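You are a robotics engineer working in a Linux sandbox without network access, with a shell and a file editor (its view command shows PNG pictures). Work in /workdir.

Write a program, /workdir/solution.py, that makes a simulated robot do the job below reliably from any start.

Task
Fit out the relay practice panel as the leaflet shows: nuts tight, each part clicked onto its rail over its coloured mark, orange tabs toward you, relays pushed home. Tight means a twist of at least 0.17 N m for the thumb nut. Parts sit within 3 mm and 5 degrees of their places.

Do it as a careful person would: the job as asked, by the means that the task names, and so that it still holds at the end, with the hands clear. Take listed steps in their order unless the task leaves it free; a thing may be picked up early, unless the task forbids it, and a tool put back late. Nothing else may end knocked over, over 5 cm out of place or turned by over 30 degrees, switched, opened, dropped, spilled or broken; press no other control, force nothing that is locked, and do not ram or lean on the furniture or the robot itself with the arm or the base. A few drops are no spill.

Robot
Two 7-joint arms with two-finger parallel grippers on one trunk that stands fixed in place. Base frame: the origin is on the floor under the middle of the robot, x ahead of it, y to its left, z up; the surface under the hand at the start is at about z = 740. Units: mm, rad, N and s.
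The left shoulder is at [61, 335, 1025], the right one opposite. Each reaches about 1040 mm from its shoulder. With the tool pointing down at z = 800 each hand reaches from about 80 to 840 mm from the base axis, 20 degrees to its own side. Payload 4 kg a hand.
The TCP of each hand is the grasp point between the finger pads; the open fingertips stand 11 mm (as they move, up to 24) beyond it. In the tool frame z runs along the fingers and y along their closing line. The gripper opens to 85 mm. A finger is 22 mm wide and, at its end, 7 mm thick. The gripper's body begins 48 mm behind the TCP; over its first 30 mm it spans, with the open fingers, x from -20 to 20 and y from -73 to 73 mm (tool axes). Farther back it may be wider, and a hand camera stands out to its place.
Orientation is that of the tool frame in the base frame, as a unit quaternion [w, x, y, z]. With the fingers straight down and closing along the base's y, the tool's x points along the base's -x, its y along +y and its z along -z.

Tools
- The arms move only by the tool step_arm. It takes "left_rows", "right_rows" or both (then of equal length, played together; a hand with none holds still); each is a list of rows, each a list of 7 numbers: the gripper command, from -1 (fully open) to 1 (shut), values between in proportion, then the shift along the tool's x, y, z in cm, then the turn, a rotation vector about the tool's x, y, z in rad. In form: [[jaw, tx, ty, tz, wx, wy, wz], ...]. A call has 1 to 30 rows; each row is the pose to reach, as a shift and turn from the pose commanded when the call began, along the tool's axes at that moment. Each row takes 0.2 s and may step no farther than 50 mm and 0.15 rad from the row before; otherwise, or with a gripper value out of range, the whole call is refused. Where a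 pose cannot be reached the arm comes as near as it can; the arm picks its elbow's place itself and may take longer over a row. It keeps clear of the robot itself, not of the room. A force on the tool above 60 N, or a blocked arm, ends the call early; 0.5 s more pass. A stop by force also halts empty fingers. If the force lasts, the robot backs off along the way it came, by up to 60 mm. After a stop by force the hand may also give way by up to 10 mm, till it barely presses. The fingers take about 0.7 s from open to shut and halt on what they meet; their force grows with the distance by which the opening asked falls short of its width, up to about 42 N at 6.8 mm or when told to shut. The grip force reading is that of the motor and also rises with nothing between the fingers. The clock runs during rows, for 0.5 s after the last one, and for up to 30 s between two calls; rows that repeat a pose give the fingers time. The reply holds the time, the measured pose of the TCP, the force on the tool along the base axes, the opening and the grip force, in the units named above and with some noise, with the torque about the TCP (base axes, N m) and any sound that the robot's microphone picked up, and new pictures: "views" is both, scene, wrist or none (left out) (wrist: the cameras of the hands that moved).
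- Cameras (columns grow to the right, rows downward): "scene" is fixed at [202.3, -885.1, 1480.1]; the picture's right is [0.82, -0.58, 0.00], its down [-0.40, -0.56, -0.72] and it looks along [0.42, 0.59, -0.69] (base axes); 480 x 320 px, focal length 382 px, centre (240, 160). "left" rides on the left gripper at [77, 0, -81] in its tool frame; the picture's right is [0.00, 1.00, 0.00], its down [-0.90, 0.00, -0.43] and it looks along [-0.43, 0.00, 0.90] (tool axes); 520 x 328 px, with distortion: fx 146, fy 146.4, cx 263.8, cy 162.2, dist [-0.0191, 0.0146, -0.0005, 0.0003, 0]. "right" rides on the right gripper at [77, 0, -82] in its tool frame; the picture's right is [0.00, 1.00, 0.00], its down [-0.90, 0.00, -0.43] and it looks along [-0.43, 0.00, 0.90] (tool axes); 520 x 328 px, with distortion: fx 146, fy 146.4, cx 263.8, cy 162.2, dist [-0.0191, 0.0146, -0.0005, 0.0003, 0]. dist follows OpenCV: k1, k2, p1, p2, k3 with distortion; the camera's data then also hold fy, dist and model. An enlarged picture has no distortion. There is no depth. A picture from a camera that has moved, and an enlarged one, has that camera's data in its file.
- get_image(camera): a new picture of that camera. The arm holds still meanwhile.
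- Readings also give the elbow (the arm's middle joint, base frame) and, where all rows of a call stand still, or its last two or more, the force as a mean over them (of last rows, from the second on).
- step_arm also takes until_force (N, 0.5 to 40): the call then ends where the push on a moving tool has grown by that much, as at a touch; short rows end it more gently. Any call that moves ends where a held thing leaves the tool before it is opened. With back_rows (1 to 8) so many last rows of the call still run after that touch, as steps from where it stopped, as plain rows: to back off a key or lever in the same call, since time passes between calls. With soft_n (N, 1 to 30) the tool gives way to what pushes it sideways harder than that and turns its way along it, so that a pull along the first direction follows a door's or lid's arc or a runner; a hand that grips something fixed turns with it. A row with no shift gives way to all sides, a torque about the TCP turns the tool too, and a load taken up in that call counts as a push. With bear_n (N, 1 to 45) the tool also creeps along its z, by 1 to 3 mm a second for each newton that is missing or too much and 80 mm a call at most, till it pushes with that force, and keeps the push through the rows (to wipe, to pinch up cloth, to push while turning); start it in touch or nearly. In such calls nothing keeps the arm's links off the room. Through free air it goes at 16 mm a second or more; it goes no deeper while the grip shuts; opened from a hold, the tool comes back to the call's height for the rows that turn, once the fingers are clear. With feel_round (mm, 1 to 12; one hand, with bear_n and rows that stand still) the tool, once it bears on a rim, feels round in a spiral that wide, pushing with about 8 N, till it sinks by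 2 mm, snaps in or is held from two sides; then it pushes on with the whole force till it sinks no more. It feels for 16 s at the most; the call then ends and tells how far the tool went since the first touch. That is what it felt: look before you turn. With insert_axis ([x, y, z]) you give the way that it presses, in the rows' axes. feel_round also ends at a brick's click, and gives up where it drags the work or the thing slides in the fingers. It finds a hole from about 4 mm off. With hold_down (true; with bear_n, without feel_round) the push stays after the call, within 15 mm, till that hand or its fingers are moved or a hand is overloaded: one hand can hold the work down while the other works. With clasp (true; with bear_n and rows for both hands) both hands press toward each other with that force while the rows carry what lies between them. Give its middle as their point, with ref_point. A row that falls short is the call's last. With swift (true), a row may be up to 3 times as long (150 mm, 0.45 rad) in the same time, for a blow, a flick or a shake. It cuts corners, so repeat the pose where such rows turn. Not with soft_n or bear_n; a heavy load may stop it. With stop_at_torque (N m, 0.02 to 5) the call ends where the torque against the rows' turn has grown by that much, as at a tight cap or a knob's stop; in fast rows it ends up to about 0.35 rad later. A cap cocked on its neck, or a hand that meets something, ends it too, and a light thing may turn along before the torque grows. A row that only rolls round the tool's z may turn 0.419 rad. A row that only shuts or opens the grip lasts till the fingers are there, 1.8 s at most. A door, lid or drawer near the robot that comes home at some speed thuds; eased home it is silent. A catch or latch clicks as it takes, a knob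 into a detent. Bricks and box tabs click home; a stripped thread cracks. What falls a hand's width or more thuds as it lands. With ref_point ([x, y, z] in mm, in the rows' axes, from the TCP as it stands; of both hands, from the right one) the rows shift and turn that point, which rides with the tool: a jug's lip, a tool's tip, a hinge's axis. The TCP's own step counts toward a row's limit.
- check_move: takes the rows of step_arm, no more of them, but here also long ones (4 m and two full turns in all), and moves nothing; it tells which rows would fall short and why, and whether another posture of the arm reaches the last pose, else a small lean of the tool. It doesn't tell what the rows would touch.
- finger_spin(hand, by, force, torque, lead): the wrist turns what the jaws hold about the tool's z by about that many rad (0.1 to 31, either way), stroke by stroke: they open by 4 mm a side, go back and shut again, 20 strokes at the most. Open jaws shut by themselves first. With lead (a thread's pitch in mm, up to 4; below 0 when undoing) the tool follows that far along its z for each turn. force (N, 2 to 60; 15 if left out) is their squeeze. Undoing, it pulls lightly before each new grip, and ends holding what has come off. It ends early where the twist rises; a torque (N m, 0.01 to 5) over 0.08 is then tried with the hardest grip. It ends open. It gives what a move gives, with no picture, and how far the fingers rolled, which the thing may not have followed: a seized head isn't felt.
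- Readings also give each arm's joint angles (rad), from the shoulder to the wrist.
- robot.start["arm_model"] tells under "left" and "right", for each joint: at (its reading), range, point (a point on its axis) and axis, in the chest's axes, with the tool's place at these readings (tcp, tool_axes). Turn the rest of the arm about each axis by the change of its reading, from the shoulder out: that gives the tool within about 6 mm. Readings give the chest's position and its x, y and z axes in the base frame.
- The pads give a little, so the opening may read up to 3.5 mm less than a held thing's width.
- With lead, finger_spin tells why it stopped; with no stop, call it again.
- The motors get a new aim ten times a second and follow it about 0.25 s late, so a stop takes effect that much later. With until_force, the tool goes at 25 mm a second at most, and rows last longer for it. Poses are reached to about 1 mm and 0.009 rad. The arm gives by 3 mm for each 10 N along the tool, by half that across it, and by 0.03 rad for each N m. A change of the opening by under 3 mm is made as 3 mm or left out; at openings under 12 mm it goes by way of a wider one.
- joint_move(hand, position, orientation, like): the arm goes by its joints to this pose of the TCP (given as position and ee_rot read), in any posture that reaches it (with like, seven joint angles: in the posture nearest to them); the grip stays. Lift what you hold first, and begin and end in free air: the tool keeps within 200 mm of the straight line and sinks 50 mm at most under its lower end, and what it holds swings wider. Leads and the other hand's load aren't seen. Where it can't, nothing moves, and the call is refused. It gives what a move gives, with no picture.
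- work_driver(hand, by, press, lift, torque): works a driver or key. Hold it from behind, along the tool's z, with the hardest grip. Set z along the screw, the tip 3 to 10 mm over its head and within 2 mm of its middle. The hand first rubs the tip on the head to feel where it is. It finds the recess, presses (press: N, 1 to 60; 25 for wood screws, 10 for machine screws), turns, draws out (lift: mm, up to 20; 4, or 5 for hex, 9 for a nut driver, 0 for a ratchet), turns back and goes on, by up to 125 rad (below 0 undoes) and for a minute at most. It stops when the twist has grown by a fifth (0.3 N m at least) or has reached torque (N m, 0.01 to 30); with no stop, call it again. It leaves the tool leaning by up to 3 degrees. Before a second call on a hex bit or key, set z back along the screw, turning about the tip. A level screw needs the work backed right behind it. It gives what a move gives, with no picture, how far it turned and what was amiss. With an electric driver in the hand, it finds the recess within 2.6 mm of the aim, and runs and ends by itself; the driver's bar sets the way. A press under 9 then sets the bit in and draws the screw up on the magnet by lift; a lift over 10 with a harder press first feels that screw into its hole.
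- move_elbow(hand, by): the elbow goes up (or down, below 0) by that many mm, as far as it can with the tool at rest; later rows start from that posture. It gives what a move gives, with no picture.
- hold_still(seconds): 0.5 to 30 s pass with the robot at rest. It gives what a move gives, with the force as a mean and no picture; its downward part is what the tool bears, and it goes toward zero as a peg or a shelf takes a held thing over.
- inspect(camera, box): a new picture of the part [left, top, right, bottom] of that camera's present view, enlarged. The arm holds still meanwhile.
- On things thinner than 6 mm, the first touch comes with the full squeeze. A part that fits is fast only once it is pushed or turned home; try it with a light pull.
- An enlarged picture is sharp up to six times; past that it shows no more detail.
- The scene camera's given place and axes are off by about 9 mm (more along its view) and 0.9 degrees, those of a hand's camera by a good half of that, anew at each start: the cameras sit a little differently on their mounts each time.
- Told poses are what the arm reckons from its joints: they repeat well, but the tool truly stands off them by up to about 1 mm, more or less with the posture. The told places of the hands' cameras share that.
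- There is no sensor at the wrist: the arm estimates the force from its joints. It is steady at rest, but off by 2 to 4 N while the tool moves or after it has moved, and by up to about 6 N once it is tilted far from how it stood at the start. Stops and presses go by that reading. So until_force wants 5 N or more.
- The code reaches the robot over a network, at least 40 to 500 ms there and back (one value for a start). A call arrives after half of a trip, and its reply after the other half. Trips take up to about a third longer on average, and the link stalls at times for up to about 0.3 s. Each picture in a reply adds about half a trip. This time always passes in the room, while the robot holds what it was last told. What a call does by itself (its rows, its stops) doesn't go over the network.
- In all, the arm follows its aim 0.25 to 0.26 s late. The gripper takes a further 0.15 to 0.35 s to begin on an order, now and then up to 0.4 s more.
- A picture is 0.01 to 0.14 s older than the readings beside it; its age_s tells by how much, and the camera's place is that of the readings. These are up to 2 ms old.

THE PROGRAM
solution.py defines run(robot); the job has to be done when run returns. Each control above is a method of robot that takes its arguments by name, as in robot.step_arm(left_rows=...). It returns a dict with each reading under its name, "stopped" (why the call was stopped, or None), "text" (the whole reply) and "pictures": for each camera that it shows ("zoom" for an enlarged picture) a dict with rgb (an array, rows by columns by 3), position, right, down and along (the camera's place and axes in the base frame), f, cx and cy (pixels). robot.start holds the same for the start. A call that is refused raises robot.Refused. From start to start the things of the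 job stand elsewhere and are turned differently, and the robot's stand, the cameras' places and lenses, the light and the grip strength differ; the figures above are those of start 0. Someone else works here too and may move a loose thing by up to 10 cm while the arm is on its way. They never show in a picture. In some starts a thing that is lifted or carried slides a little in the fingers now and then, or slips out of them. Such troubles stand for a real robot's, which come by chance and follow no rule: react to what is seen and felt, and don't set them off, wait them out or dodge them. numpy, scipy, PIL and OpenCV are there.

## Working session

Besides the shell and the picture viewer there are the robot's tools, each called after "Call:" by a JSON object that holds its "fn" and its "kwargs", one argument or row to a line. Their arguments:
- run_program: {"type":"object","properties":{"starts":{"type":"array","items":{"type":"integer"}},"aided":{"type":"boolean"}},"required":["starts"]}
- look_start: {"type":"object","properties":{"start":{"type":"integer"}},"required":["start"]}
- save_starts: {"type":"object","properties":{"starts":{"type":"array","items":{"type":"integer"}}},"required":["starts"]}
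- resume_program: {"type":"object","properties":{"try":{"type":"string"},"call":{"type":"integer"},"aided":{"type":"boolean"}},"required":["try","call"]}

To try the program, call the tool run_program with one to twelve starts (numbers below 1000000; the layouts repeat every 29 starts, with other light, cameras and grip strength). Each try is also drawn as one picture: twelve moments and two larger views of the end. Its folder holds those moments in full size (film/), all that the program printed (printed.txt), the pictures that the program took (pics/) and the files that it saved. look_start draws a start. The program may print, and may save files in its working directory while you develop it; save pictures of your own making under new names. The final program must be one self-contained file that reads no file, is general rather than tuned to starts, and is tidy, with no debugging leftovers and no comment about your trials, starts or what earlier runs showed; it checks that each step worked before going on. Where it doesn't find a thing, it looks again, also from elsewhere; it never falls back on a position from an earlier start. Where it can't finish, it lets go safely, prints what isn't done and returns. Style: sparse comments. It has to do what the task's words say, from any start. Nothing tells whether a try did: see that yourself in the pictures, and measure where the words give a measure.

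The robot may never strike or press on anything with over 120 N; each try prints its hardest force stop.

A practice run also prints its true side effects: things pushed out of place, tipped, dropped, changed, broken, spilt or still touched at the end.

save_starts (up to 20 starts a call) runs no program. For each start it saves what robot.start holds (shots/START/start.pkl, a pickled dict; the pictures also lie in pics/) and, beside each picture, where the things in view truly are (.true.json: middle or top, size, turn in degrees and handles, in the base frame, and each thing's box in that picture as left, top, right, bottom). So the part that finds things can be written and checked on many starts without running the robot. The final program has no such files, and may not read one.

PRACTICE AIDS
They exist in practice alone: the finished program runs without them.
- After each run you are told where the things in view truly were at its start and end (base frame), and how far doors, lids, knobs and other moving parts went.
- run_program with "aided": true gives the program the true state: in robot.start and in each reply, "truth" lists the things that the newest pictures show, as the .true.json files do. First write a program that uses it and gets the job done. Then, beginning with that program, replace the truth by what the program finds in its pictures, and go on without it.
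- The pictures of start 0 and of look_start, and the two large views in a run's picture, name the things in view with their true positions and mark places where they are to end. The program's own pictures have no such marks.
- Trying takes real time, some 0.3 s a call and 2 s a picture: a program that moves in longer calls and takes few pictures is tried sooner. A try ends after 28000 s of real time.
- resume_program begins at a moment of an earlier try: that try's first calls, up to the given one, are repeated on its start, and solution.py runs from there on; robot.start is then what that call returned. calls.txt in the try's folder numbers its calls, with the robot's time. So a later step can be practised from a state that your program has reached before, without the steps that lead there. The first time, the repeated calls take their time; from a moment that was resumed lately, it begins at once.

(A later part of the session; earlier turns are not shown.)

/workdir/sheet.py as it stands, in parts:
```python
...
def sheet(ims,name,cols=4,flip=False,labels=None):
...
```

View /workdir/v/last2.png

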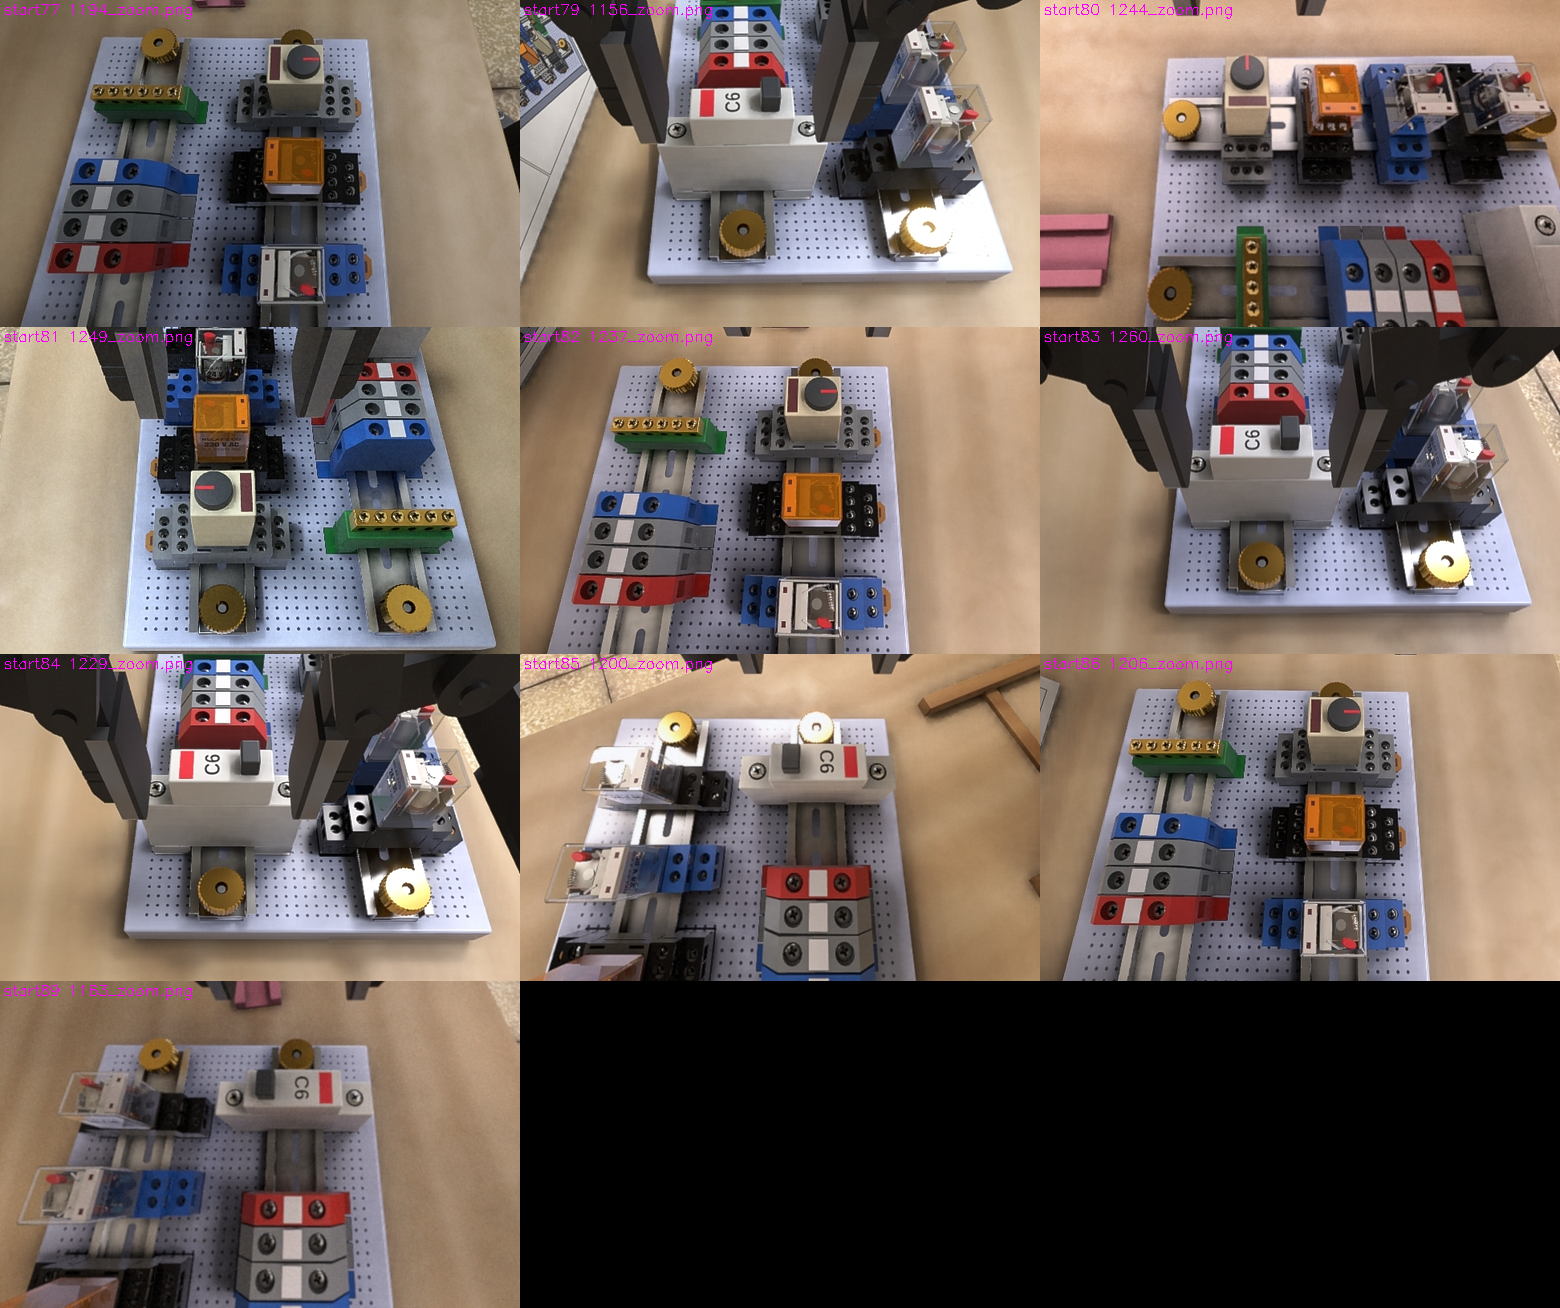

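View /workdir/runs/035_start83/film.png

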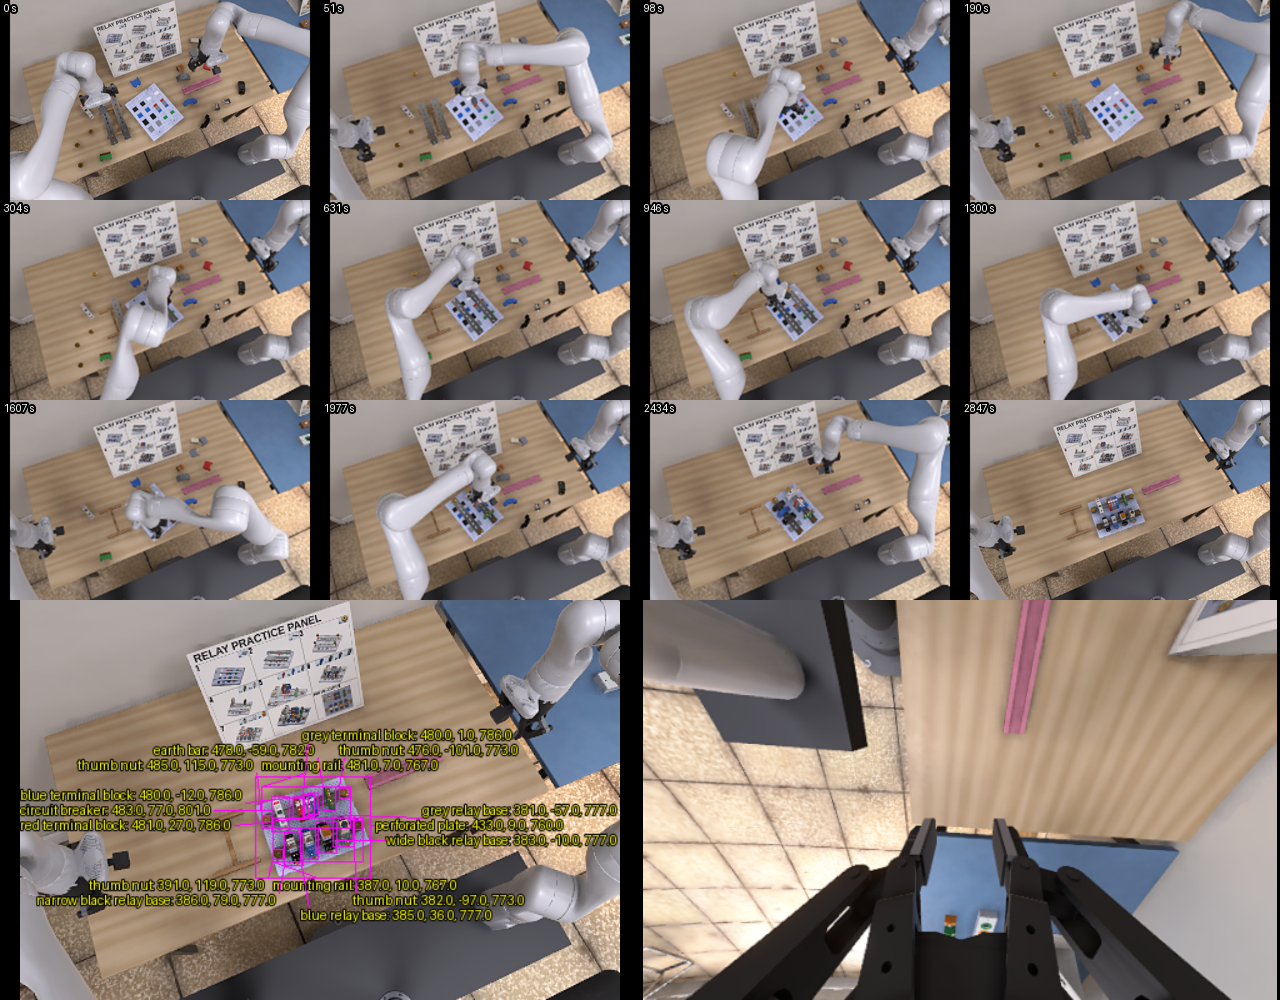

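```bash
cd /workdir && ls runs/035_start83 && head -5 runs/035_start83/calls.txt && cat runs/035_start83/printed.txt && for d in runs/035_start*; do python3 - "$d" <<'E'
import sys
d=sys.argv[1]
c=[l.split() for l in open(d+'/calls.txt') if l[0].isdigit()]
n=[x[-1] for x in c]
m=[i for i in range(80,len(n)-1) if n[i]==n[i+1]=='hold_still' and n[i-1]!='hold_still']
print(d,len(n),'mishaps',m,'spins',n.count('finger_spin'))
E
done
```

```text
calls.txt
film
film.png
pics
printed.txt
solution.py
1 3.2 s step_arm
2 6.5 s step_arm
3 8.5 s step_arm
4 8.8 s inspect
5 9.3 s inspect
The panel is fitted out.
runs/035_start77 1135 mishaps [557] spins 16
runs/035_start79 1106 mishaps [] spins 16
runs/035_start80 1181 mishaps [611, 972, 992, 1114] spins 16
runs/035_start81 1191 mishaps [212, 1011] spins 16
runs/035_start82 1181 mishaps [350, 728, 1065] spins 17
runs/035_start83 1204 mishaps [287, 467] spins 21
runs/035_start84 1180 mishaps [346, 618] spins 16
runs/035_start85 1151 mishaps [] spins 17
runs/035_start86 1150 mishaps [550, 720, 1090] spins 16
runs/035_start89 1115 mishaps [] spins 17
```

```bash
cd /workdir && cat src/f_bench.py src/d_kinds.py
```

```text
# ---------------------------------------------------------------- the bench: looking and getting about

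DETOURS = [(-back, 0, rise) for rise, back in ((0, 0), (40, 0), (40, 50), (90, 0), (70, 110), (160, 40), (120, 190))]


class Bench:
    """The arms, and what is known of the table."""

    def __init__(self, robot):
        self.arms = [Arm(robot, "left"), Arm(robot, "right")]
        self.plate = self.top = None
        self.plate_lost = False
        self.sweep_lines = itertools.cycle((560, 490, 620))
        self.fixtures, self.loose = [], []
        self.fitted = []  # poses in the plate's frame
        self.records = collections.defaultdict(list)

    def other(self, arm):
        return self.arms[arm is self.arms[0]]

    def panel(self, without=None):
        if self.plate is None:
            return []
        bodies = [(PLATE, np.eye(4))] + [(STUD, shift(*stud)) for stud in STUDS]
        bodies += [thing.body for thing in self.fitted if thing is not without]
        return [(shape, self.plate @ frame) for shape, frame in bodies]

    def obstacles(self, without=None):
        return self.fixtures + self.panel(without) + [thing.body for thing in self.loose if thing is not without]

    def missing(self):
        known = self.loose + self.fitted + [arm.load for arm in self.arms if arm.load]
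        return collections.Counter(step.kind for step in STEPS) - collections.Counter(thing.kind for thing in known)

    def inward(self, place):
        """The level shift that takes a place well away from the table's edges."""
        cells = MAP[::5, ::5][self.top[::5, ::5]]
        return np.clip(place[..., :2], cells.min(0) + 140, cells.max(0) - 140) - place[..., :2]

    def travel(self, arm, target, alone=True):
        """Brings a hand to a pose through free air, a load over the table if it can. alone: the other arm makes way."""
        def brink(tools):
            return abs(self.inward(np.array(tools)[:, :3, 3])).max()

        other = self.other(arm)
        if alone:
            self.park(other)
        joints = arm.chain.solve(target)
        if joints is None:
            raise Trouble(f"the {arm.name} arm does not reach")
        obstacles = self.obstacles() + other.bodies(other.tool)
        needed = min(20, *(room(arm.bodies(end), obstacles) for end in (arm.aim, target))) - 3
        closest = min(340, *(arm.chain.stretch(end) for end in (arm.aim, target))) - 20
        for wary, detour, curve in itertools.product([True] * bool(arm.load) + [False], DETOURS, (0, 0.5, 1)):
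            rows = arm.route(target, joints, curve, detour)
            if wary and brink(rows) > brink([arm.aim, target]) + 25:
                continue
            halfway = [pose((a + b)[:3, 3] / 2, b[:3, :3]) for a, b in zip([arm.aim] + rows, rows)]
            if min(map(arm.chain.stretch, rows)) > closest and all(
                    room(bodies, obstacles) >= needed and lowest(bodies) > TABLE + 10
                    for bodies in map(arm.bodies, rows + halfway)):
                return arm.move(rows + [target])
        raise Trouble(f"no free way for the {arm.name} arm")

    def park(self, arm):
        if apart(arm.aim, arm.home)[0] > 10:
            self.travel(arm, arm.home, alone=False)
        if abs(arm.joints - arm.chain.solve(arm.home)).max() > 0.35 and not arm.load:
            with contextlib.suppress(Trouble):
                arm.swing(arm.home)

    def is_free(self, arm, tool):
        return arm.reaches(tool) and room(arm.bodies(tool), self.obstacles()) > 20

    def free_arms(self, place):
        """The empty hands, the one on the side of a place first."""
        return sorted((arm for arm in self.arms if not arm.load), key=lambda arm: -arm.side * place[1])

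    def look_from_two_sides(self, place, radius, distance=240):
        for arm, yaw in itertools.product(self.free_arms(place), (0.5, 1.3, -0.3, 2.1, 2.9)):
            tools = [arm.eased(arm.viewpoint(place, distance, yaw) @ shift(y=y), place) for y in (-75, 75)]
            if all(self.is_free(arm, tool) for tool in tools):
                views = []
                for tool in sorted(tools, key=lambda tool: apart(arm.aim, tool)[0]):
                    self.travel(arm, tool)
                    views.append(arm.look(place, radius))
                return views
        return []

    def sweep(self):
        """Pictures of the whole table, for each arm; from another line each time."""
        views, x = {}, next(self.sweep_lines)
        for arm in self.arms:
            views[arm] = []
            for y in arm.side * np.array([590, 440, 290, 150, 40]):
                self.travel(arm, arm.viewpoint((x, y, TABLE), 400, PI / 2, 0.15))
                views[arm] += [arm.look((ahead, y, TABLE), 120) for ahead in (390, 610, 850)]
            arm.wood = wood_tint(views[arm][1:9:3])
            for view in views[arm]:
                view.wood = arm.wood
        return views

    def calibrate(self, arm):
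        """Finds how a hand's camera truly sits, from views of the plate's perforation."""
        sightings = []
        for yaw, lean in ((0.2, 0), (0.2, 0.5), (1.3, -0.45), (2.3, 0), (3.4, 0), (1.8, 0.4), (-0.4, 0.2), (0.8, 0)):
            tool = arm.viewpoint(self.plate[:3, 3], 250, yaw, lean)
            if self.is_free(arm, tool):
                self.travel(arm, tool)
                arm.rest()
                view = arm.look(self.plate[:3, 3], 105)
                if (seen := sight_plate(view, self.plate)) is not None:
                    sightings.append((view.camera, seen))
            for some in itertools.combinations(sightings, 5):
                error, plate, misfit = solve_mount(some)
                if misfit < 1.2:
                    arm.mount_error, self.plate = arm.mount_error @ error, plate
                    return error
        raise Trouble(f"the {arm.name} camera could not be calibrated")

    def survey(self):
        for arm in sorted(self.arms, key=lambda arm: -arm.side * arm.tool[1, 3]):
            self.park(arm)
        by_arm = self.sweep()
        views = sum(by_arm.values(), [])
        self.plate, score = search_plate(PLATE, self.arms[1].look((560, 0, TABLE), 260), [(560, 0)], 260)
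        if score < 0.3:
            raise Trouble("the plate was not found")
        self.find_table(views)
        for arm in self.arms[::-1]:
            error = self.calibrate(arm)
            for view in by_arm[arm]:
                view.camera = view.camera @ error
        self.find_table(views)
        bars = find_bars([(CHANNEL_KIND, TABLE), (KINDS["rail"], TABLE + REST_TOP)], 3, self.unexplained(views), views)
        self.fixtures += [bar.body for bar in bars if bar.kind is CHANNEL_KIND]
        self.loose = [bar for bar in bars if bar.kind is not CHANNEL_KIND]
        if len(bars) != 3 or len(self.loose) != 2:
            raise Trouble("the rails were not found")
        middle = (self.loose[0].middle + self.loose[1].middle) / 2
        self.fixtures.append((RAIL_REST, shift(*middle[:2], TABLE) @ turn(z=heading(self.loose[0].frame))))
        self.take_stock(views)
        return self.record(*self.fixtures[1])

    def find_table(self, views):
        clutter = clutter_map(views)
        self.top = table_top(clutter)
        leaflet = find_leaflet((clutter > 0.7) & (depth_in(self.top) > 3) & ~footprint(self.panel(), 15))
        self.fixtures, self.loose = [(LEAFLET, fit(LEAFLET, leaflet, views[2::3], reach=8)[0])], []

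    def unexplained(self, views, share=0.7):
        known = self.obstacles()
        clutter = clutter_map(views, known)
        shown = (depth_in(self.top) > 3) & ~np.isnan(clutter) & ~footprint(known, 6)
        return ndimage.binary_fill_holes((clutter > share) & shown) & shown

    def take_stock(self, views, share=0.7):
        """Strikes off what the pictures no longer show, and looks closely at whatever is new in them."""
        self.loose = [thing for thing in self.loose if not is_gone(thing, views)]
        rail = KINDS["rail"]
        if self.missing()[rail]:
            levels = [(rail, TABLE), (rail, TABLE + REST_TOP)]
            self.loose += find_bars(levels, self.missing()[rail], self.unexplained(views, share), views)
        mask = self.unexplained(views, share)
        small = [kind for kind in KINDS.values() if kind is not rail]
        for _ in range(40):
            patch = next_patch(mask)
            if not patch or not self.missing() and all(thing.likeness > 0.3 for thing in self.loose):
                break
            place = patch[1][:3, 3]
            close = self.look_from_two_sides(place, 62)
            thing = close and identify(kinds_by_colour(small, patch, close), place, close, radius=32)
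            if close and len(self.missing()) < 3 and not (thing and thing.likeness > 0.42):
                thing = likeliest([thing, *(find_tumbled(kind, place + 8 * Z, close, self.obstacles())
                                            for kind in self.missing() if kind is not rail)])
            mask &= ~footprint([patch, thing.body] if thing else [patch], 9)
            if thing:
                self.enter(thing)
                if thing.middle[2] > TABLE + 20:
                    mask &= self.unexplained(views, share)

    def enter(self, thing):
        """Adds a thing to the stock. If that makes one too many of its kind, the least likely is something else."""
        rivals = [other for other in self.loose if clashes(*thing.body, [other.body])]
        if any(other.likeness >= thing.likeness or other.shape is RAIL for other in rivals):
            return
        self.loose = [other for other in self.loose if other not in rivals]
        if not self.missing()[thing.kind]:
            self.loose.append(thing)
            thing = min((t for t in self.loose if t.kind is thing.kind), key=lambda t: t.likeness)
            self.loose.remove(thing)
            thing = identify([kind for kind in self.missing() if kind.shape is not RAIL], thing.middle, thing.views)
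        if thing:
            self.loose.append(thing)

    def record(self, shape, frame):
        """Keeps a picture of a thing from above, against which whatever falls on it later will stand out."""
        options = [(arm, arm.viewpoint(frame[:3, 3], 300, yaw)) for arm in self.arms for yaw in (0, 0.8, 1.6, 2.4)]
        for arm, tool in sorted(options, key=lambda option: np.dot(apart(option[0].tool, option[1]), (1, 50))):
            if self.is_free(arm, tool):
                self.travel(arm, tool)
                view = arm.look(frame[:3, 3], 165).carried(inv(frame))
                self.records[shape] = [(arm, view, len(self.fitted))] + self.records[shape][:3]
                return True
        return False

    def rummage(self, shape, frame, age=0):
        """Looks for what is missing on a thing that was recorded. age: how many records to go back."""
        if not self.records[shape] or not self.missing():
            return
        arm, before, fitted = self.records[shape][age % len(self.records[shape])]
        added = [(thing.shape, self.plate @ thing.frame) for thing in self.fitted[fitted:]]
        before = before.carried(frame)
        for _ in range(2 if shape is PLATE else 1):
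            self.travel(arm, arm.eased(before.tool))
            now = arm.look(frame[:3, 3], 165)
            if shape is PLATE:
                was, seen = (track_plate(assembly(*self.fitted), view, frame) for view in (before, now))
                if was is not None and seen is not None:
                    before = before.carried(seen @ inv(was))
                    self.plate = frame = seen
        for patch in changed_patches(before, now, shape, frame, added)[:3]:
            for kind in self.missing():
                views = self.look_from_two_sides(now.ground(patch.mean(0), frame[2, 3] + 25), kind.shape.radius + 35)
                place = locate_patch(patch, now, views) - 7 * Z
                if views and (thing := find_tumbled(kind, place, views + [now], self.obstacles(), patch)):
                    self.loose.append(thing)

    def search(self, place, attempt):
        """Looks for what is missing: round a place first, then on the plate and the channel, then all over."""
        self.take_stock(self.look_from_two_sides(np.r_[place[:2], TABLE], 190, 340))
        self.rummage(PLATE, self.plate, attempt)
        self.rummage(*self.fixtures[1])
        if self.missing():
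            views = sum(self.sweep().values(), [])
            self.take_stock(views)
            self.take_stock(views, 0.3)

    def find_plate(self, arm):
        """Updates the loose plate's pose from where the hand is; tells whether it has kept its place."""
        between = (self.plate[:3, 3] + np.r_[arm.tool[:2, 3], self.plate[2, 3]]) / 2
        plate = track_plate(assembly(*self.fitted), arm.look(between, 100, arm.bodies(arm.tool)[3:]), self.plate)
        if plate is None:
            self.plate_lost = True
            raise Trouble("the plate is not where it was")
        self.plate, before = plate, self.plate
        return apart(before, plate)[0] < 5

    def search_plate(self):
        views = self.look_from_two_sides(self.plate[:3, 3], 190, 340)
        if views:
            shape, places = assembly(*self.fitted), self.plate[:3, 3] + spots((-75, 0, 75), (-75, 0, 75), [0])
            plate, score = best_of([fit(shape, self.plate, views), search_plate(shape, views[1], places, 45)])
            if score > 0.3:
                self.plate, self.plate_lost = plate, False
                return
        raise Trouble("the plate was not found")


# ---------------------------------------------------------------- kinds of parts

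UPRIGHT, ON_SIDE, ON_END, OVERTURNED = np.eye(4), turn(y=PI / 2), turn(x=PI / 2), turn(y=PI)
HALF_TURN = [np.eye(4), turn(z=PI)]
TILTS = (0, 0.25, -0.25, 0.5, -0.5, 0.75, -0.75)


@dataclasses.dataclass(eq=False)
class Grip:
    tool: np.ndarray
    width: float
    cost: float


def pinch(closing, approach, tip, width, cost=0.0, corner=11):
    """Tool poses in a part's frame, both ways round and tilted, with the fingers' corners no deeper than tip."""
    grips = []
    for flip, tilt in itertools.product(HALF_TURN, TILTS):
        straight = pose(tip - 6 * approach, np.c_[np.cross(closing, approach), closing, approach]) @ flip
        deeper = (6 - corner * abs(np.sin(tilt))) / np.cos(tilt)
        grips.append(Grip(straight @ turn(y=tilt) @ shift(z=deeper - finger_reach(width)), width, cost + 4 * abs(tilt)))
    return grips


def side_pinch(closing, across, depth, z, width, cost=0.0):
    return [grip for way in (across, -across) for grip in pinch(closing, way, way * depth + z * Z, width, cost)]


@functools.lru_cache(None)
def nips(shape):
    """Shallow grips all round a part, for when it lies where its usual grips have no room."""
    if shape is NUT:
        ways = [(closing, way) for closing in ring(1, 0, n=8)[:4] for way in (Z, -Z)] + [(Y, X)]
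        return [grip for closing, way, z, width in [(*pair, 13.2, 23) for pair in ways] + [(Z, X, 9, 18)]
                for depth, side in itertools.product((4.5, 1.5), (0, -6, 6))
                for grip in pinch(closing, way, z * Z + depth * way + side * np.cross(way, closing), width,
                                  4 - depth / 2 + abs(side) / 8, corner=3)]
    if shape is RAIL:
        return [grip for x in (-105, -70, 70, 105)
                for grip in pinch(Y, -Z, (x, 0, 3), 35, abs(x) / 20) + pinch(Y, Z, (x, 0, 5), 27, abs(x) / 20)]
    cores = {BLOCK: [(0, slab(6, 25, FOOT, 42)), (1, slab(6, 25, 0, 33.8))],
             BREAKER: [(0, slab(8.75, 40, FOOT, 49.6)), (0, slab(8.75, 22.3, 49.6, 67.8)),
                       (1, slab(8.75, 22.3, 59, 67.8)), (2, box(-8.75, 8.75, 5, 6, FOOT, 67.8))],
             EARTH_BAR: [(0, slab(7.9, 28.2, FOOT, 25.3)), (1, slab(7.9, 28.2, 0, 25.3))]}
    for base, half in ((NARROW_BASE, 11.25), (WIDE_BASE, 14.6)):
        cores[base] = [(0, slab(half, 33, FOOT, 26.8)), (2, slab(half, 6, FOOT, SOCKET))]
    half_x, half_y, top = shape.corners.max(0)
    relay = [(0, shape.solids[0]), (1, shape.solids[0]), (2, slab(half_x, half_y, -PIN_LENGTH, top))]
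    grips = []
    for axis, core in cores.get(shape, relay):
        middle, size, closing = core.mean(0), np.ptp(core, axis=0), np.eye(3)[axis]
        pad = spots(np.arange(-10.5, 11), [0], finger_reach(size[axis]) - np.arange(0.5, 20))
        for way in (sign * np.roll(closing, k) for k in (1, 2) for sign in (1, -1)):
            across = np.cross(way, closing)
            for side in (0, -1, 1):
                tip = middle + way * (7.5 - size / 2) + side * across * np.maximum(size / 2 - 2, 0)
                grips += [grip for grip in pinch(closing, way, tip, size[axis], 3 + abs(side) + axis)
                          if (abs(apply(grip.tool, pad) - middle) < size / 2).all(1).sum() > 15]
    return grips


def patch_cue(points, weights, bias):
    """Evidence from -1 to 1 that some points of a part have a telling tint."""
    def cue(shape, frame, view):
        seen = points[view.shows_on(shape, frame, points)]
        if not len(seen):
            return 0.0
        tints = tint(sample(view.rgb, view.project(apply(frame, seen)))) - view.wood
        return np.clip(tints @ weights + bias, -1, 1).sum() / (len(seen) + 1)
    return cue


def pin_cue(shape, frame, view):
    """Evidence from -1 to 1 that a relay's uneven pin rows run as its pose says."""
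    def faintest_pin(x, rows, zs):
        ys = np.arange(-1, 1.1, 0.25)[:, None, None] + rows[:, None] + (-1.1, 0, 1.1)
        tints = tint(sample(view.rgb, view.project(apply(frame, spots([x], ys.ravel(), zs))))) * (2, 2, 1)
        ridges = (-0.5, 1, -0.5) @ tints.reshape(*ys.shape, len(zs), 3).mean(3)
        return max(0, (ridges * unit(ridges.sum(1, keepdims=True))).sum(2).min(1).max())

    evidence = 0.0
    for x in (-PIN_X, PIN_X):
        zs = np.arange(0.75 - PIN_LENGTH, -1, 0.5)
        zs = zs[view.shows_on(shape, frame, spots([x], [0], zs))]
        if len(zs) > 2:
            right, mirrored = faintest_pin(x, PIN_ROWS, zs), faintest_pin(x, -PIN_ROWS, zs)
            evidence += 0.5 * (right - mirrored) / (right + mirrored + 0.03)
    return evidence


def spots(xs, ys, zs):
    return np.array(list(itertools.product(xs, ys, zs)), float)


DARK = (0, 0, -2.5), -1.6
TAB_CUE = patch_cue(np.vstack([spots((-3.5, 3.5), (-38.5, -40.5), (1.2, 3.6)), spots((-2, 2), (-42,), (1.2, 3.6)),
                               spots((-5, 5), (-38.5, -39.5, -40.5), (2.4,))]), (2, -2, 0), -1.1)


class Kind:
    """twins: turns that leave a part the same; guises: turns that only its cues tell apart."""

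    def __init__(self, shape, colour, spread, rests, grips, twins=HALF_TURN[:1], guises=HALF_TURN[:1], cues=()):
        self.shape, self.colour, self.colour_spread = shape, np.array(colour), np.array(spread)
        self.rests, self.tumbles = rests
        self.grips, self.twins, self.guises, self.cues = grips, twins, guises, cues


def block_kind(colour, spread):
    grips = (pinch(Y, -Z, (6.5, 0, 22.5), 50) + pinch(Y, -Z, (-6.5, 0, 22.5), 50) + side_pinch(Y, X, 4, 7.5, 50)
             + side_pinch(Z, X, 4, 26.8, 38.2, 1) + side_pinch(X, Y, -10, 8, 12, 1) + pinch(X, Z, 20 * Z, 12, 1))
    return Kind(BLOCK, colour, spread, ([ON_SIDE, UPRIGHT], [ON_END, OVERTURNED]), grips, twins=HALF_TURN)


def base_kind(shape, colour, spread):
    width = np.ptp(shape.corners[:, 0])
    grips = (pinch(X, -Z, 13 * Z, width) + pinch(Y, -Z, 18.5 * Z, 52, 1.5) + pinch(X, Z, 20 * Z, width)
             + side_pinch(Y, X, 6, 30.3, 52) + side_pinch(Z, X, 6, 18.25, 21.1, 1))
    return Kind(shape, colour, spread, ([ON_SIDE, UPRIGHT], [OVERTURNED]), grips, guises=HALF_TURN, cues=[TAB_CUE])


def relay_kind(shape, colour, spread, end_cue):
    thick, wide, high = np.ptp(shape.solids[0], axis=0)
    top = shape.corners[:, 2].max()
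    grips = (pinch(Y, -Z, 19.5 * Z, wide) + pinch(X, -Z, 19.5 * Z, thick, 1.5) + pinch(Y, Z, 12 * Z, wide)
             + side_pinch(Y, X, 5, 4, wide) + side_pinch(X, Y, 2, 4, thick)
             + side_pinch(Z, X, 7, (top - PIN_LENGTH) / 2, top + PIN_LENGTH, 6))
    guises = HALF_TURN + [shift(z=high) @ turn(x=PI), shift(z=high) @ turn(y=PI)]
    rests = [rest @ guise for rest in (ON_SIDE, ON_END) for guise in HALF_TURN], [OVERTURNED, UPRIGHT]
    return Kind(shape, colour, spread, rests, grips, guises=guises, cues=[end_cue, pin_cue])


KINDS = {
    "rail": Kind(RAIL, (-0.1, 0.15, -0.3), (0.2, 0.3, 2), ([UPRIGHT], [OVERTURNED]),
                 [grip for x in (0, -35, 35) for grip in pinch(Y, -Z, (x, 0, 1), 35, abs(x) / 25)]
                 + pinch(Y, Z, (35, 0, 5), 27, 1) + pinch(Y, Z, (35, 0, 12), 35), twins=HALF_TURN),
    "thumb nut": Kind(NUT, (0.15, -0.6, -0.65), (0.2, 0.35, 0.9), ([UPRIGHT, OVERTURNED], [ON_SIDE, turn(y=1.08)]),
                      [grip for way in ring(1, 0, n=12)[:6] for grip in pinch(way, -Z, 8.5 * Z, 23, corner=3)
                       + pinch(way, Z, 5.5 * Z, 14, corner=6.5)]
                      + [grip for grip in side_pinch(Y, X, 4, -5.5, 14) if -0.3 < grip.tool[2, 2] < 0.1],
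                      twins=[turn(z=a) for a in np.arange(4) * PI / 2]),
    "circuit breaker": Kind(BREAKER, (-0.12, 0.2, 0.1), (0.12, 0.15, 0.45), ([UPRIGHT, ON_SIDE], []),
                            pinch(X, -Z, 42 * Z, 17.5) + pinch(Y, -Z, 53 * Z, 44.6, 1.5)
                            + side_pinch(Y, X, 6, 63, 44.6),
                            guises=HALF_TURN, cues=[patch_cue(spots((-4, 0, 4), (14, 16), (67.8,)), (3, 0, 0), -0.7),
                                                    patch_cue(spots((-5.8, 0, 5.8), (-13, -11), (73, 76.5)), *DARK)]),
    "earth bar": Kind(EARTH_BAR, (-0.82, -0.39, -0.25), (0.45, 0.3, 0.6), ([ON_SIDE, UPRIGHT], []),
                      pinch(X, -Z, 13 * Z, 16) + pinch(Y, -Z, 13 * Z, 56, 1.5) + side_pinch(Y, X, 5.5, 13, 56)
                      + side_pinch(Z, X, 5.5, 22.7, 30, 1), twins=HALF_TURN),
    "red block": block_kind((0.9, 0.13, -0.9), (0.5, 0.3, 0.8)),
    "grey block": block_kind((-0.15, 0.24, -0.17), (0.12, 0.15, 0.5)),
    "blue block": block_kind((-0.63, 0.75, -0.45), (0.35, 0.35, 0.6)),
    "narrow black base": base_kind(NARROW_BASE, (-0.06, 0.11, -1.3), (0.15, 0.2, 0.5)),
    "blue base": base_kind(NARROW_BASE, (-0.58, 0.72, -0.48), (0.35, 0.35, 0.6)),
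    "wide black base": base_kind(WIDE_BASE, (-0.06, 0.11, -1.3), (0.15, 0.2, 0.5)),
    "grey base": base_kind(WIDE_BASE, (-0.13, 0.22, -0.3), (0.15, 0.2, 0.35)),
    "clear relay": relay_kind(CLEAR_RELAY, (-0.04, 0.09, -0.48), (0.15, 0.2, 0.6), patch_cue(
        np.vstack([spots((-10.3, 0, 10.3), (-11, -3, 2.5, 11), (0, 3)), spots((-5, 5), (-13.25, 13.25), (3,))]),
        *DARK)),
    "amber relay": relay_kind(AMBER_RELAY, (0.3, -0.55, -0.62), (0.2, 0.35, 0.6),
                              patch_cue(spots((-9, -2, 2, 9), (-11, -3, 2.5, 11), (0,)), (-2, 2, -1), -0.2)),
    "timer": relay_kind(TIMER, (-0.085, 0.075, 0.25), (0.1, 0.15, 0.4), patch_cue(
        np.vstack([spots((-8.2, -4, 0, 4, 8.2), (-4,), (48, 50.6)), spots((0,), (-12.2, 4.2), (48,))]), *DARK)),
}
CHANNEL_KIND = Kind(CHANNEL, (0.3, 0.35, -0.35), (0.2, 0.2, 0.6), ([UPRIGHT], []), [])

Step = collections.namedtuple("Step", "name kind seat")
ON_RAIL = STRIP + 7.5 - FOOT
SOCKET_Y = -47.3
RELAYS = {"narrow black base": "clear relay", "blue base": "clear relay",
          "wide black base": "amber relay", "grey base": "timer"}
STEPS = [Step(name, KINDS[name], shift(*place)) for name, *place in
         [("rail", 0, y, STRIP) for y in (RAIL_Y, -RAIL_Y)]
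         + [("thumb nut", *stud, STRIP + 1) for stud in STUDS]
         + [(name, *mark[:2], ON_RAIL) for name, marks in MARKS.items() for mark in marks]
         + [(name, MARKS[base][0][0], SOCKET_Y, ON_RAIL + SOCKET) for base, name in RELAYS.items()]]


class Thing:
    """A part, where it is, and what the pictures so far say for each of its guises."""

    def __init__(self, kind, frame, likeness=0.0, views=()):
        self.kind, self.shape, self.frame = kind, kind.shape, frame
        self.likeness, self.views = likeness, views
        self.votes = np.zeros(len(kind.guises))
        self.refused = self.in_doubt = False
        self.moves = 0

    @property
    def body(self):
        return self.shape, self.frame

    @property
    def middle(self):
        return apply(self.frame, self.shape.middle)

    def orient(self, views):
        """Turns the pose the way round that the cues favour; tells whether that changed it."""
        for view, cue in itertools.product(views, self.kind.cues):
            self.votes += view.scale(self.middle) * np.array([cue(self.shape, self.frame @ guise, view)
                                                              for guise in self.kind.guises])
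        best = int(self.votes.argmax())
        self.frame = self.frame @ self.kind.guises[best]
        self.votes = self.votes[np.arange(len(self.votes)) ^ best]
        return best != 0

    def refuse(self):
        """Notes that the part would not go home. A relay is first tried the other way round."""
        self.in_doubt = self.refused or pin_cue not in self.kind.cues
        self.refused = True
        if not self.in_doubt:
            self.votes[1] = self.votes[0] + 30
```

```bash
cd /workdir && cat > meas.py <<'E'
import sys,re,numpy as np
want={'wide black relay base':[(21.2,-49.5)],'narrow black relay base':[(-68.9,-49.5)],'grey relay base':[(68.8,-49.5)],'blue relay base':[(-25.5,-49.5)],
'circuit breaker':[(-70.9,47.5)],'earth bar':[(66.7,47.5)],'grey terminal block':[(-6.6,47.5),(6.6,47.5)],'blue terminal block':[(19.8,47.5)],'red terminal block':[(-19.8,47.5)]}
names=list(want)
for l in open(sys.argv[1]):
    k,*v=l.split(); v=np.array(v,float).reshape(-1,2)
    nuts=v[:4]; c=nuts.mean(0)
    left=nuts[nuts[:,1]>c[1]].mean(0); right=nuts[nuts[:,1]<c[1]].mean(0)
    x=(right-left)/np.linalg.norm(right-left); y=np.array([-x[1],x[0]])
    out=[]
    for n,p in zip(names,v[4:]):
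        q=np.array([(p-c)@x,(p-c)@y]); d=min((q-w for w in want[n]),key=np.linalg.norm); out.append('%+.1f,%+.1f'%tuple(d))
    print(k,' '.join(out))
E
cat > v/e035.txt <<'E'
77 525 196 424 -17 431 199 518 -20 424 70 427 159 422 23 425 116 524 158 519 22 522 95 521 69 522 108
79 509 -119 593 102 499 97 603 -114 502 -32 498 57 504 -79 500 14 595 64 601 -72 598 -13 599 -26 597 13
80 612 37 518 39 514 -177 608 -179 513 -90 514 -1 512 -137 513 -44 611 -1 609 -137 610 -77 610 -90 610 -51
81 617 -204 523 -199 629 11 535 16 525 -112 530 -23 523 -159 528 -66 627 -27 620 -162 623 -103 622 -116 624 -77
82 456 3 550 4 553 -212 459 -213 455 -126 454 -37 456 -173 454 -80 551 -34 553 -170 552 -110 552 -123 551 -84
83 476 -101 391 119 382 -97 485 115 383 -10 386 79 381 -57 385 36 483 77 478 -59 480 1 480 -12 481 27
84 399 -51 407 165 313 169 305 -47 305 40 309 129 304 -7 307 86 406 127 401 -9 403 51 402 38 404 77
85 479 -169 573 -164 467 47 561 52 471 -82 466 6 474 -129 469 -36 563 14 571 -122 567 -49 568 -75 566 -36
86 519 79 602 -141 509 -137 613 74 510 -50 514 39 507 -97 512 -4 611 37 604 -99 607 -40 607 -53 609 -14
89 537 -21 620 199 630 -17 526 195 529 66 525 155 532 19 527 112 622 161 628 25 625 98 626 72 624 111
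E
python3 meas.py v/e035.txt; cat seq.py; ls runs/035_start80/film; cat sheet.py
```

```text
77 -0.1,-0.3 +1.0,-0.2 -0.6,-0.8 +0.6,-0.8 +0.8,-0.2 -0.7,-0.8 -0.4,-0.2 -0.8,-0.4 -0.2,-0.6
79 +0.0,-0.5 +1.0,-0.4 -0.5,-0.7 +0.7,-0.4 +0.5,-0.2 -1.0,-0.5 +0.1,-0.8 -0.1,-0.4 +0.5,-0.6
80 -0.3,-0.1 +0.8,-0.8 -0.9,-0.3 +0.4,-1.0 +1.0,-0.8 -0.6,-0.3 -0.5,-0.4 -0.7,-0.1 -0.1,-0.9
81 -0.4,-0.4 +0.6,-0.4 -0.9,+0.2 +0.2,+0.0 +1.2,-0.3 -1.3,+0.2 -0.2,-0.1 -0.4,-0.3 +0.2,-0.5
82 -0.4,-0.3 +0.7,-0.1 -1.0,+0.1 +0.3,-0.7 +1.1,-0.0 -0.5,+0.1 -0.4,-0.1 -0.6,-0.3 -0.1,-0.7
83 -0.1,-0.2 +0.9,-0.9 -0.7,-0.2 +0.5,-0.1 +0.9,-0.9 -0.6,-0.2 -0.5,-0.7 -0.8,-0.2 -0.2,-0.8
84 -0.3,-0.8 +0.7,-0.1 -0.9,-0.0 +0.3,-0.5 +1.1,-0.1 -0.4,-0.0 -0.3,-0.2 -0.5,-0.8 +0.0,-0.2
85 -0.5,-0.7 +1.5,-0.8 -1.0,-0.3 +0.2,-0.2 +0.9,-0.5 -0.5,-0.1 -0.3,-0.0 -0.7,-0.5 -0.1,-0.3
86 -0.0,-0.3 +1.0,-0.6 -0.5,-1.0 +0.7,-0.5 +0.3,-0.6 -1.1,-1.0 -0.1,-0.9 -0.3,-0.2 +0.2,-0.1
89 -0.6,-0.8 +0.4,-0.5 -1.1,-0.1 +0.0,-0.6 +1.1,-0.3 -0.4,-0.9 -0.1,-0.4 -0.5,-0.6 +0.0,-0.7
import sys,glob,os,cv2,numpy as np
from sheet import sheet
d,a,b=sys.argv[1],int(sys.argv[2]),int(sys.argv[3]); sc=float(sys.argv[4]) if len(sys.argv)>4 else 0.4
n=lambda f:int(os.path.basename(f).split('_')[0])
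fs=[f for f in sorted(glob.glob(f'runs/{d}/pics/*_zoom.png'),key=n) if a<=n(f)<=b]
ims=[cv2.resize(cv2.imread(f)[...,::-1],None,fx=sc,fy=sc,interpolation=cv2.INTER_AREA) for f in fs]
sheet(ims,'v/seq.png',cols=int(1700/(520*sc)),flip=True,labels=[n(f) for f in fs]); print(len(fs))
00_0s.png
01_45s.png
02_95s.png
03_157s.png
04_260s.png
05_419s.png
06_902s.png
07_1269s.png
08_1591s.png
09_1859s.png
10_2289s.png
11_2776s.png
import pickle,sys,numpy as np,cv2
def sheet(ims,name,cols=4,flip=False,labels=None):
    h=max(i.shape[0] for i in ims); w=max(i.shape[1] for i in ims)
    rows=(len(ims)+cols-1)//cols; W=np.zeros((rows*h,cols*w,3),np.uint8)
    for k,i in enumerate(ims):
        i=np.ascontiguousarray(i[::-1,::-1] if flip else i).copy()
        cv2.putText(i,str(labels[k] if labels else k),(3,14),0,.5,(255,0,255),1)
        W[k//cols*h:k//cols*h+i.shape[0],k%cols*w:k%cols*w+i.shape[1]]=i
    cv2.imwrite(name,W[...,::-1])
```

```bash
cd /workdir && cat > mis.py <<'E'
import sys,glob,os,cv2,numpy as np
from sheet import sheet
pre=sys.argv[1]; ims=[];lab=[]
num=lambda f:int(os.path.basename(f).split('_')[0])
for d in sorted(glob.glob(f'runs/{pre}_start*')):
    c=[l.split() for l in open(d+'/calls.txt') if l[0].isdigit()]; n=[x[-1] for x in c]
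    fs=sorted(glob.glob(d+'/pics/*_zoom.png'),key=num); ins=[i for i,x in enumerate(n) if x=='inspect']
    for i in range(80,len(n)-1):
        if n[i]==n[i+1]=='hold_still' and n[i-1]!='hold_still':
            j=np.searchsorted(ins,i)
            print(d,i,num(fs[j-1]),' '.join(x[0] for x in n[i-14:i]),'|',' '.join(x[0] for x in n[i:i+14]))
            for k in (j-4,j-3,j-2,j-1,j,j+1,j+2):
                ims.append(cv2.resize(cv2.imread(fs[k])[...,::-1],None,fx=.45,fy=.45,interpolation=cv2.INTER_AREA)); lab.append(f"{d.split('start')[-1]} {num(fs[k])}"+('*' if k==j-1 else ''))
for p in range(0,len(ims),63): sheet(ims[p:p+63],f'v/mis{p//63}.png',cols=7,flip=True,labels=lab[p:p+63])
E
python3 mis.py 035
cat > ends.py <<'E'
import sys,glob,cv2
from sheet import sheet
ims=[];lab=[]
for d in sorted(glob.glob(f'runs/{sys.argv[1]}_start*')):
    f=sorted(glob.glob(d+'/film/*.png'))[-1]; i=cv2.imread(f)[...,::-1]; ims.append(i); lab.append(d.split('_')[-1])
print(i.shape); sheet(ims,'v/ends.png',cols=3,labels=lab)
E
python3 ends.py 035
```

```text
runs/035_start77 557 605 i i s i s s i s i s s s s s | h h s s s i s i s i s i s i
runs/035_start80 611 662 i s i s j s i s i s s s s s | h h s s s i s i s i s i s s
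runs/035_start80 972 1034 s s s s s s i i s i s i s i | h h s s i s i s i s i s i s
runs/035_start80 992 1050 i s i s i s i s i s s s s s | h h s s s i s i s i s i s i
runs/035_start80 1114 1177 s i s s i s i s s s s s i s | h h s s s i s i s s i s i s
runs/035_start81 212 244 i s s s s s i i s i s i s i | h h s s i s i s i s i s i s
runs/035_start81 1011 1070 i i s s s s s s s s s s s i | h h s s s s i s i s s i i s
runs/035_start82 350 385 s s i s j s i s i s s s s s | h h s s s s i s i s i s i s
runs/035_start82 728 775 i s i s j s i s i s s s s s | h h s s s i s i s i s i s i
runs/035_start82 1065 1116 i s i s j s i s i s s s s s | h h s s s s i s i s i s i s
runs/035_start83 287 322 s s s i s s i s i s s s s s | h h s s s s i s i s i s i s
runs/035_start83 467 518 i s s s f s s s s i s i s i | h h s s i s i s i s i s i s
runs/035_start84 346 386 s s i s i s i s s s s s i s | h h s s s i s i s i s i s i
runs/035_start84 618 664 i i s i s s i s i s s s s s | h h s s s i s i s i s i s s
runs/035_start86 550 594 s i i s i s i s i s s s s s | h h s s s i s i s i s i s i
runs/035_start86 720 772 j s i s i s s s s s i s i s | h h s s s s s i s i s i s i
runs/035_start86 1090 1143 s i i s i s i s i s s s s s | h h s s s i s i s i s i s i
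(400, 640, 3)
```

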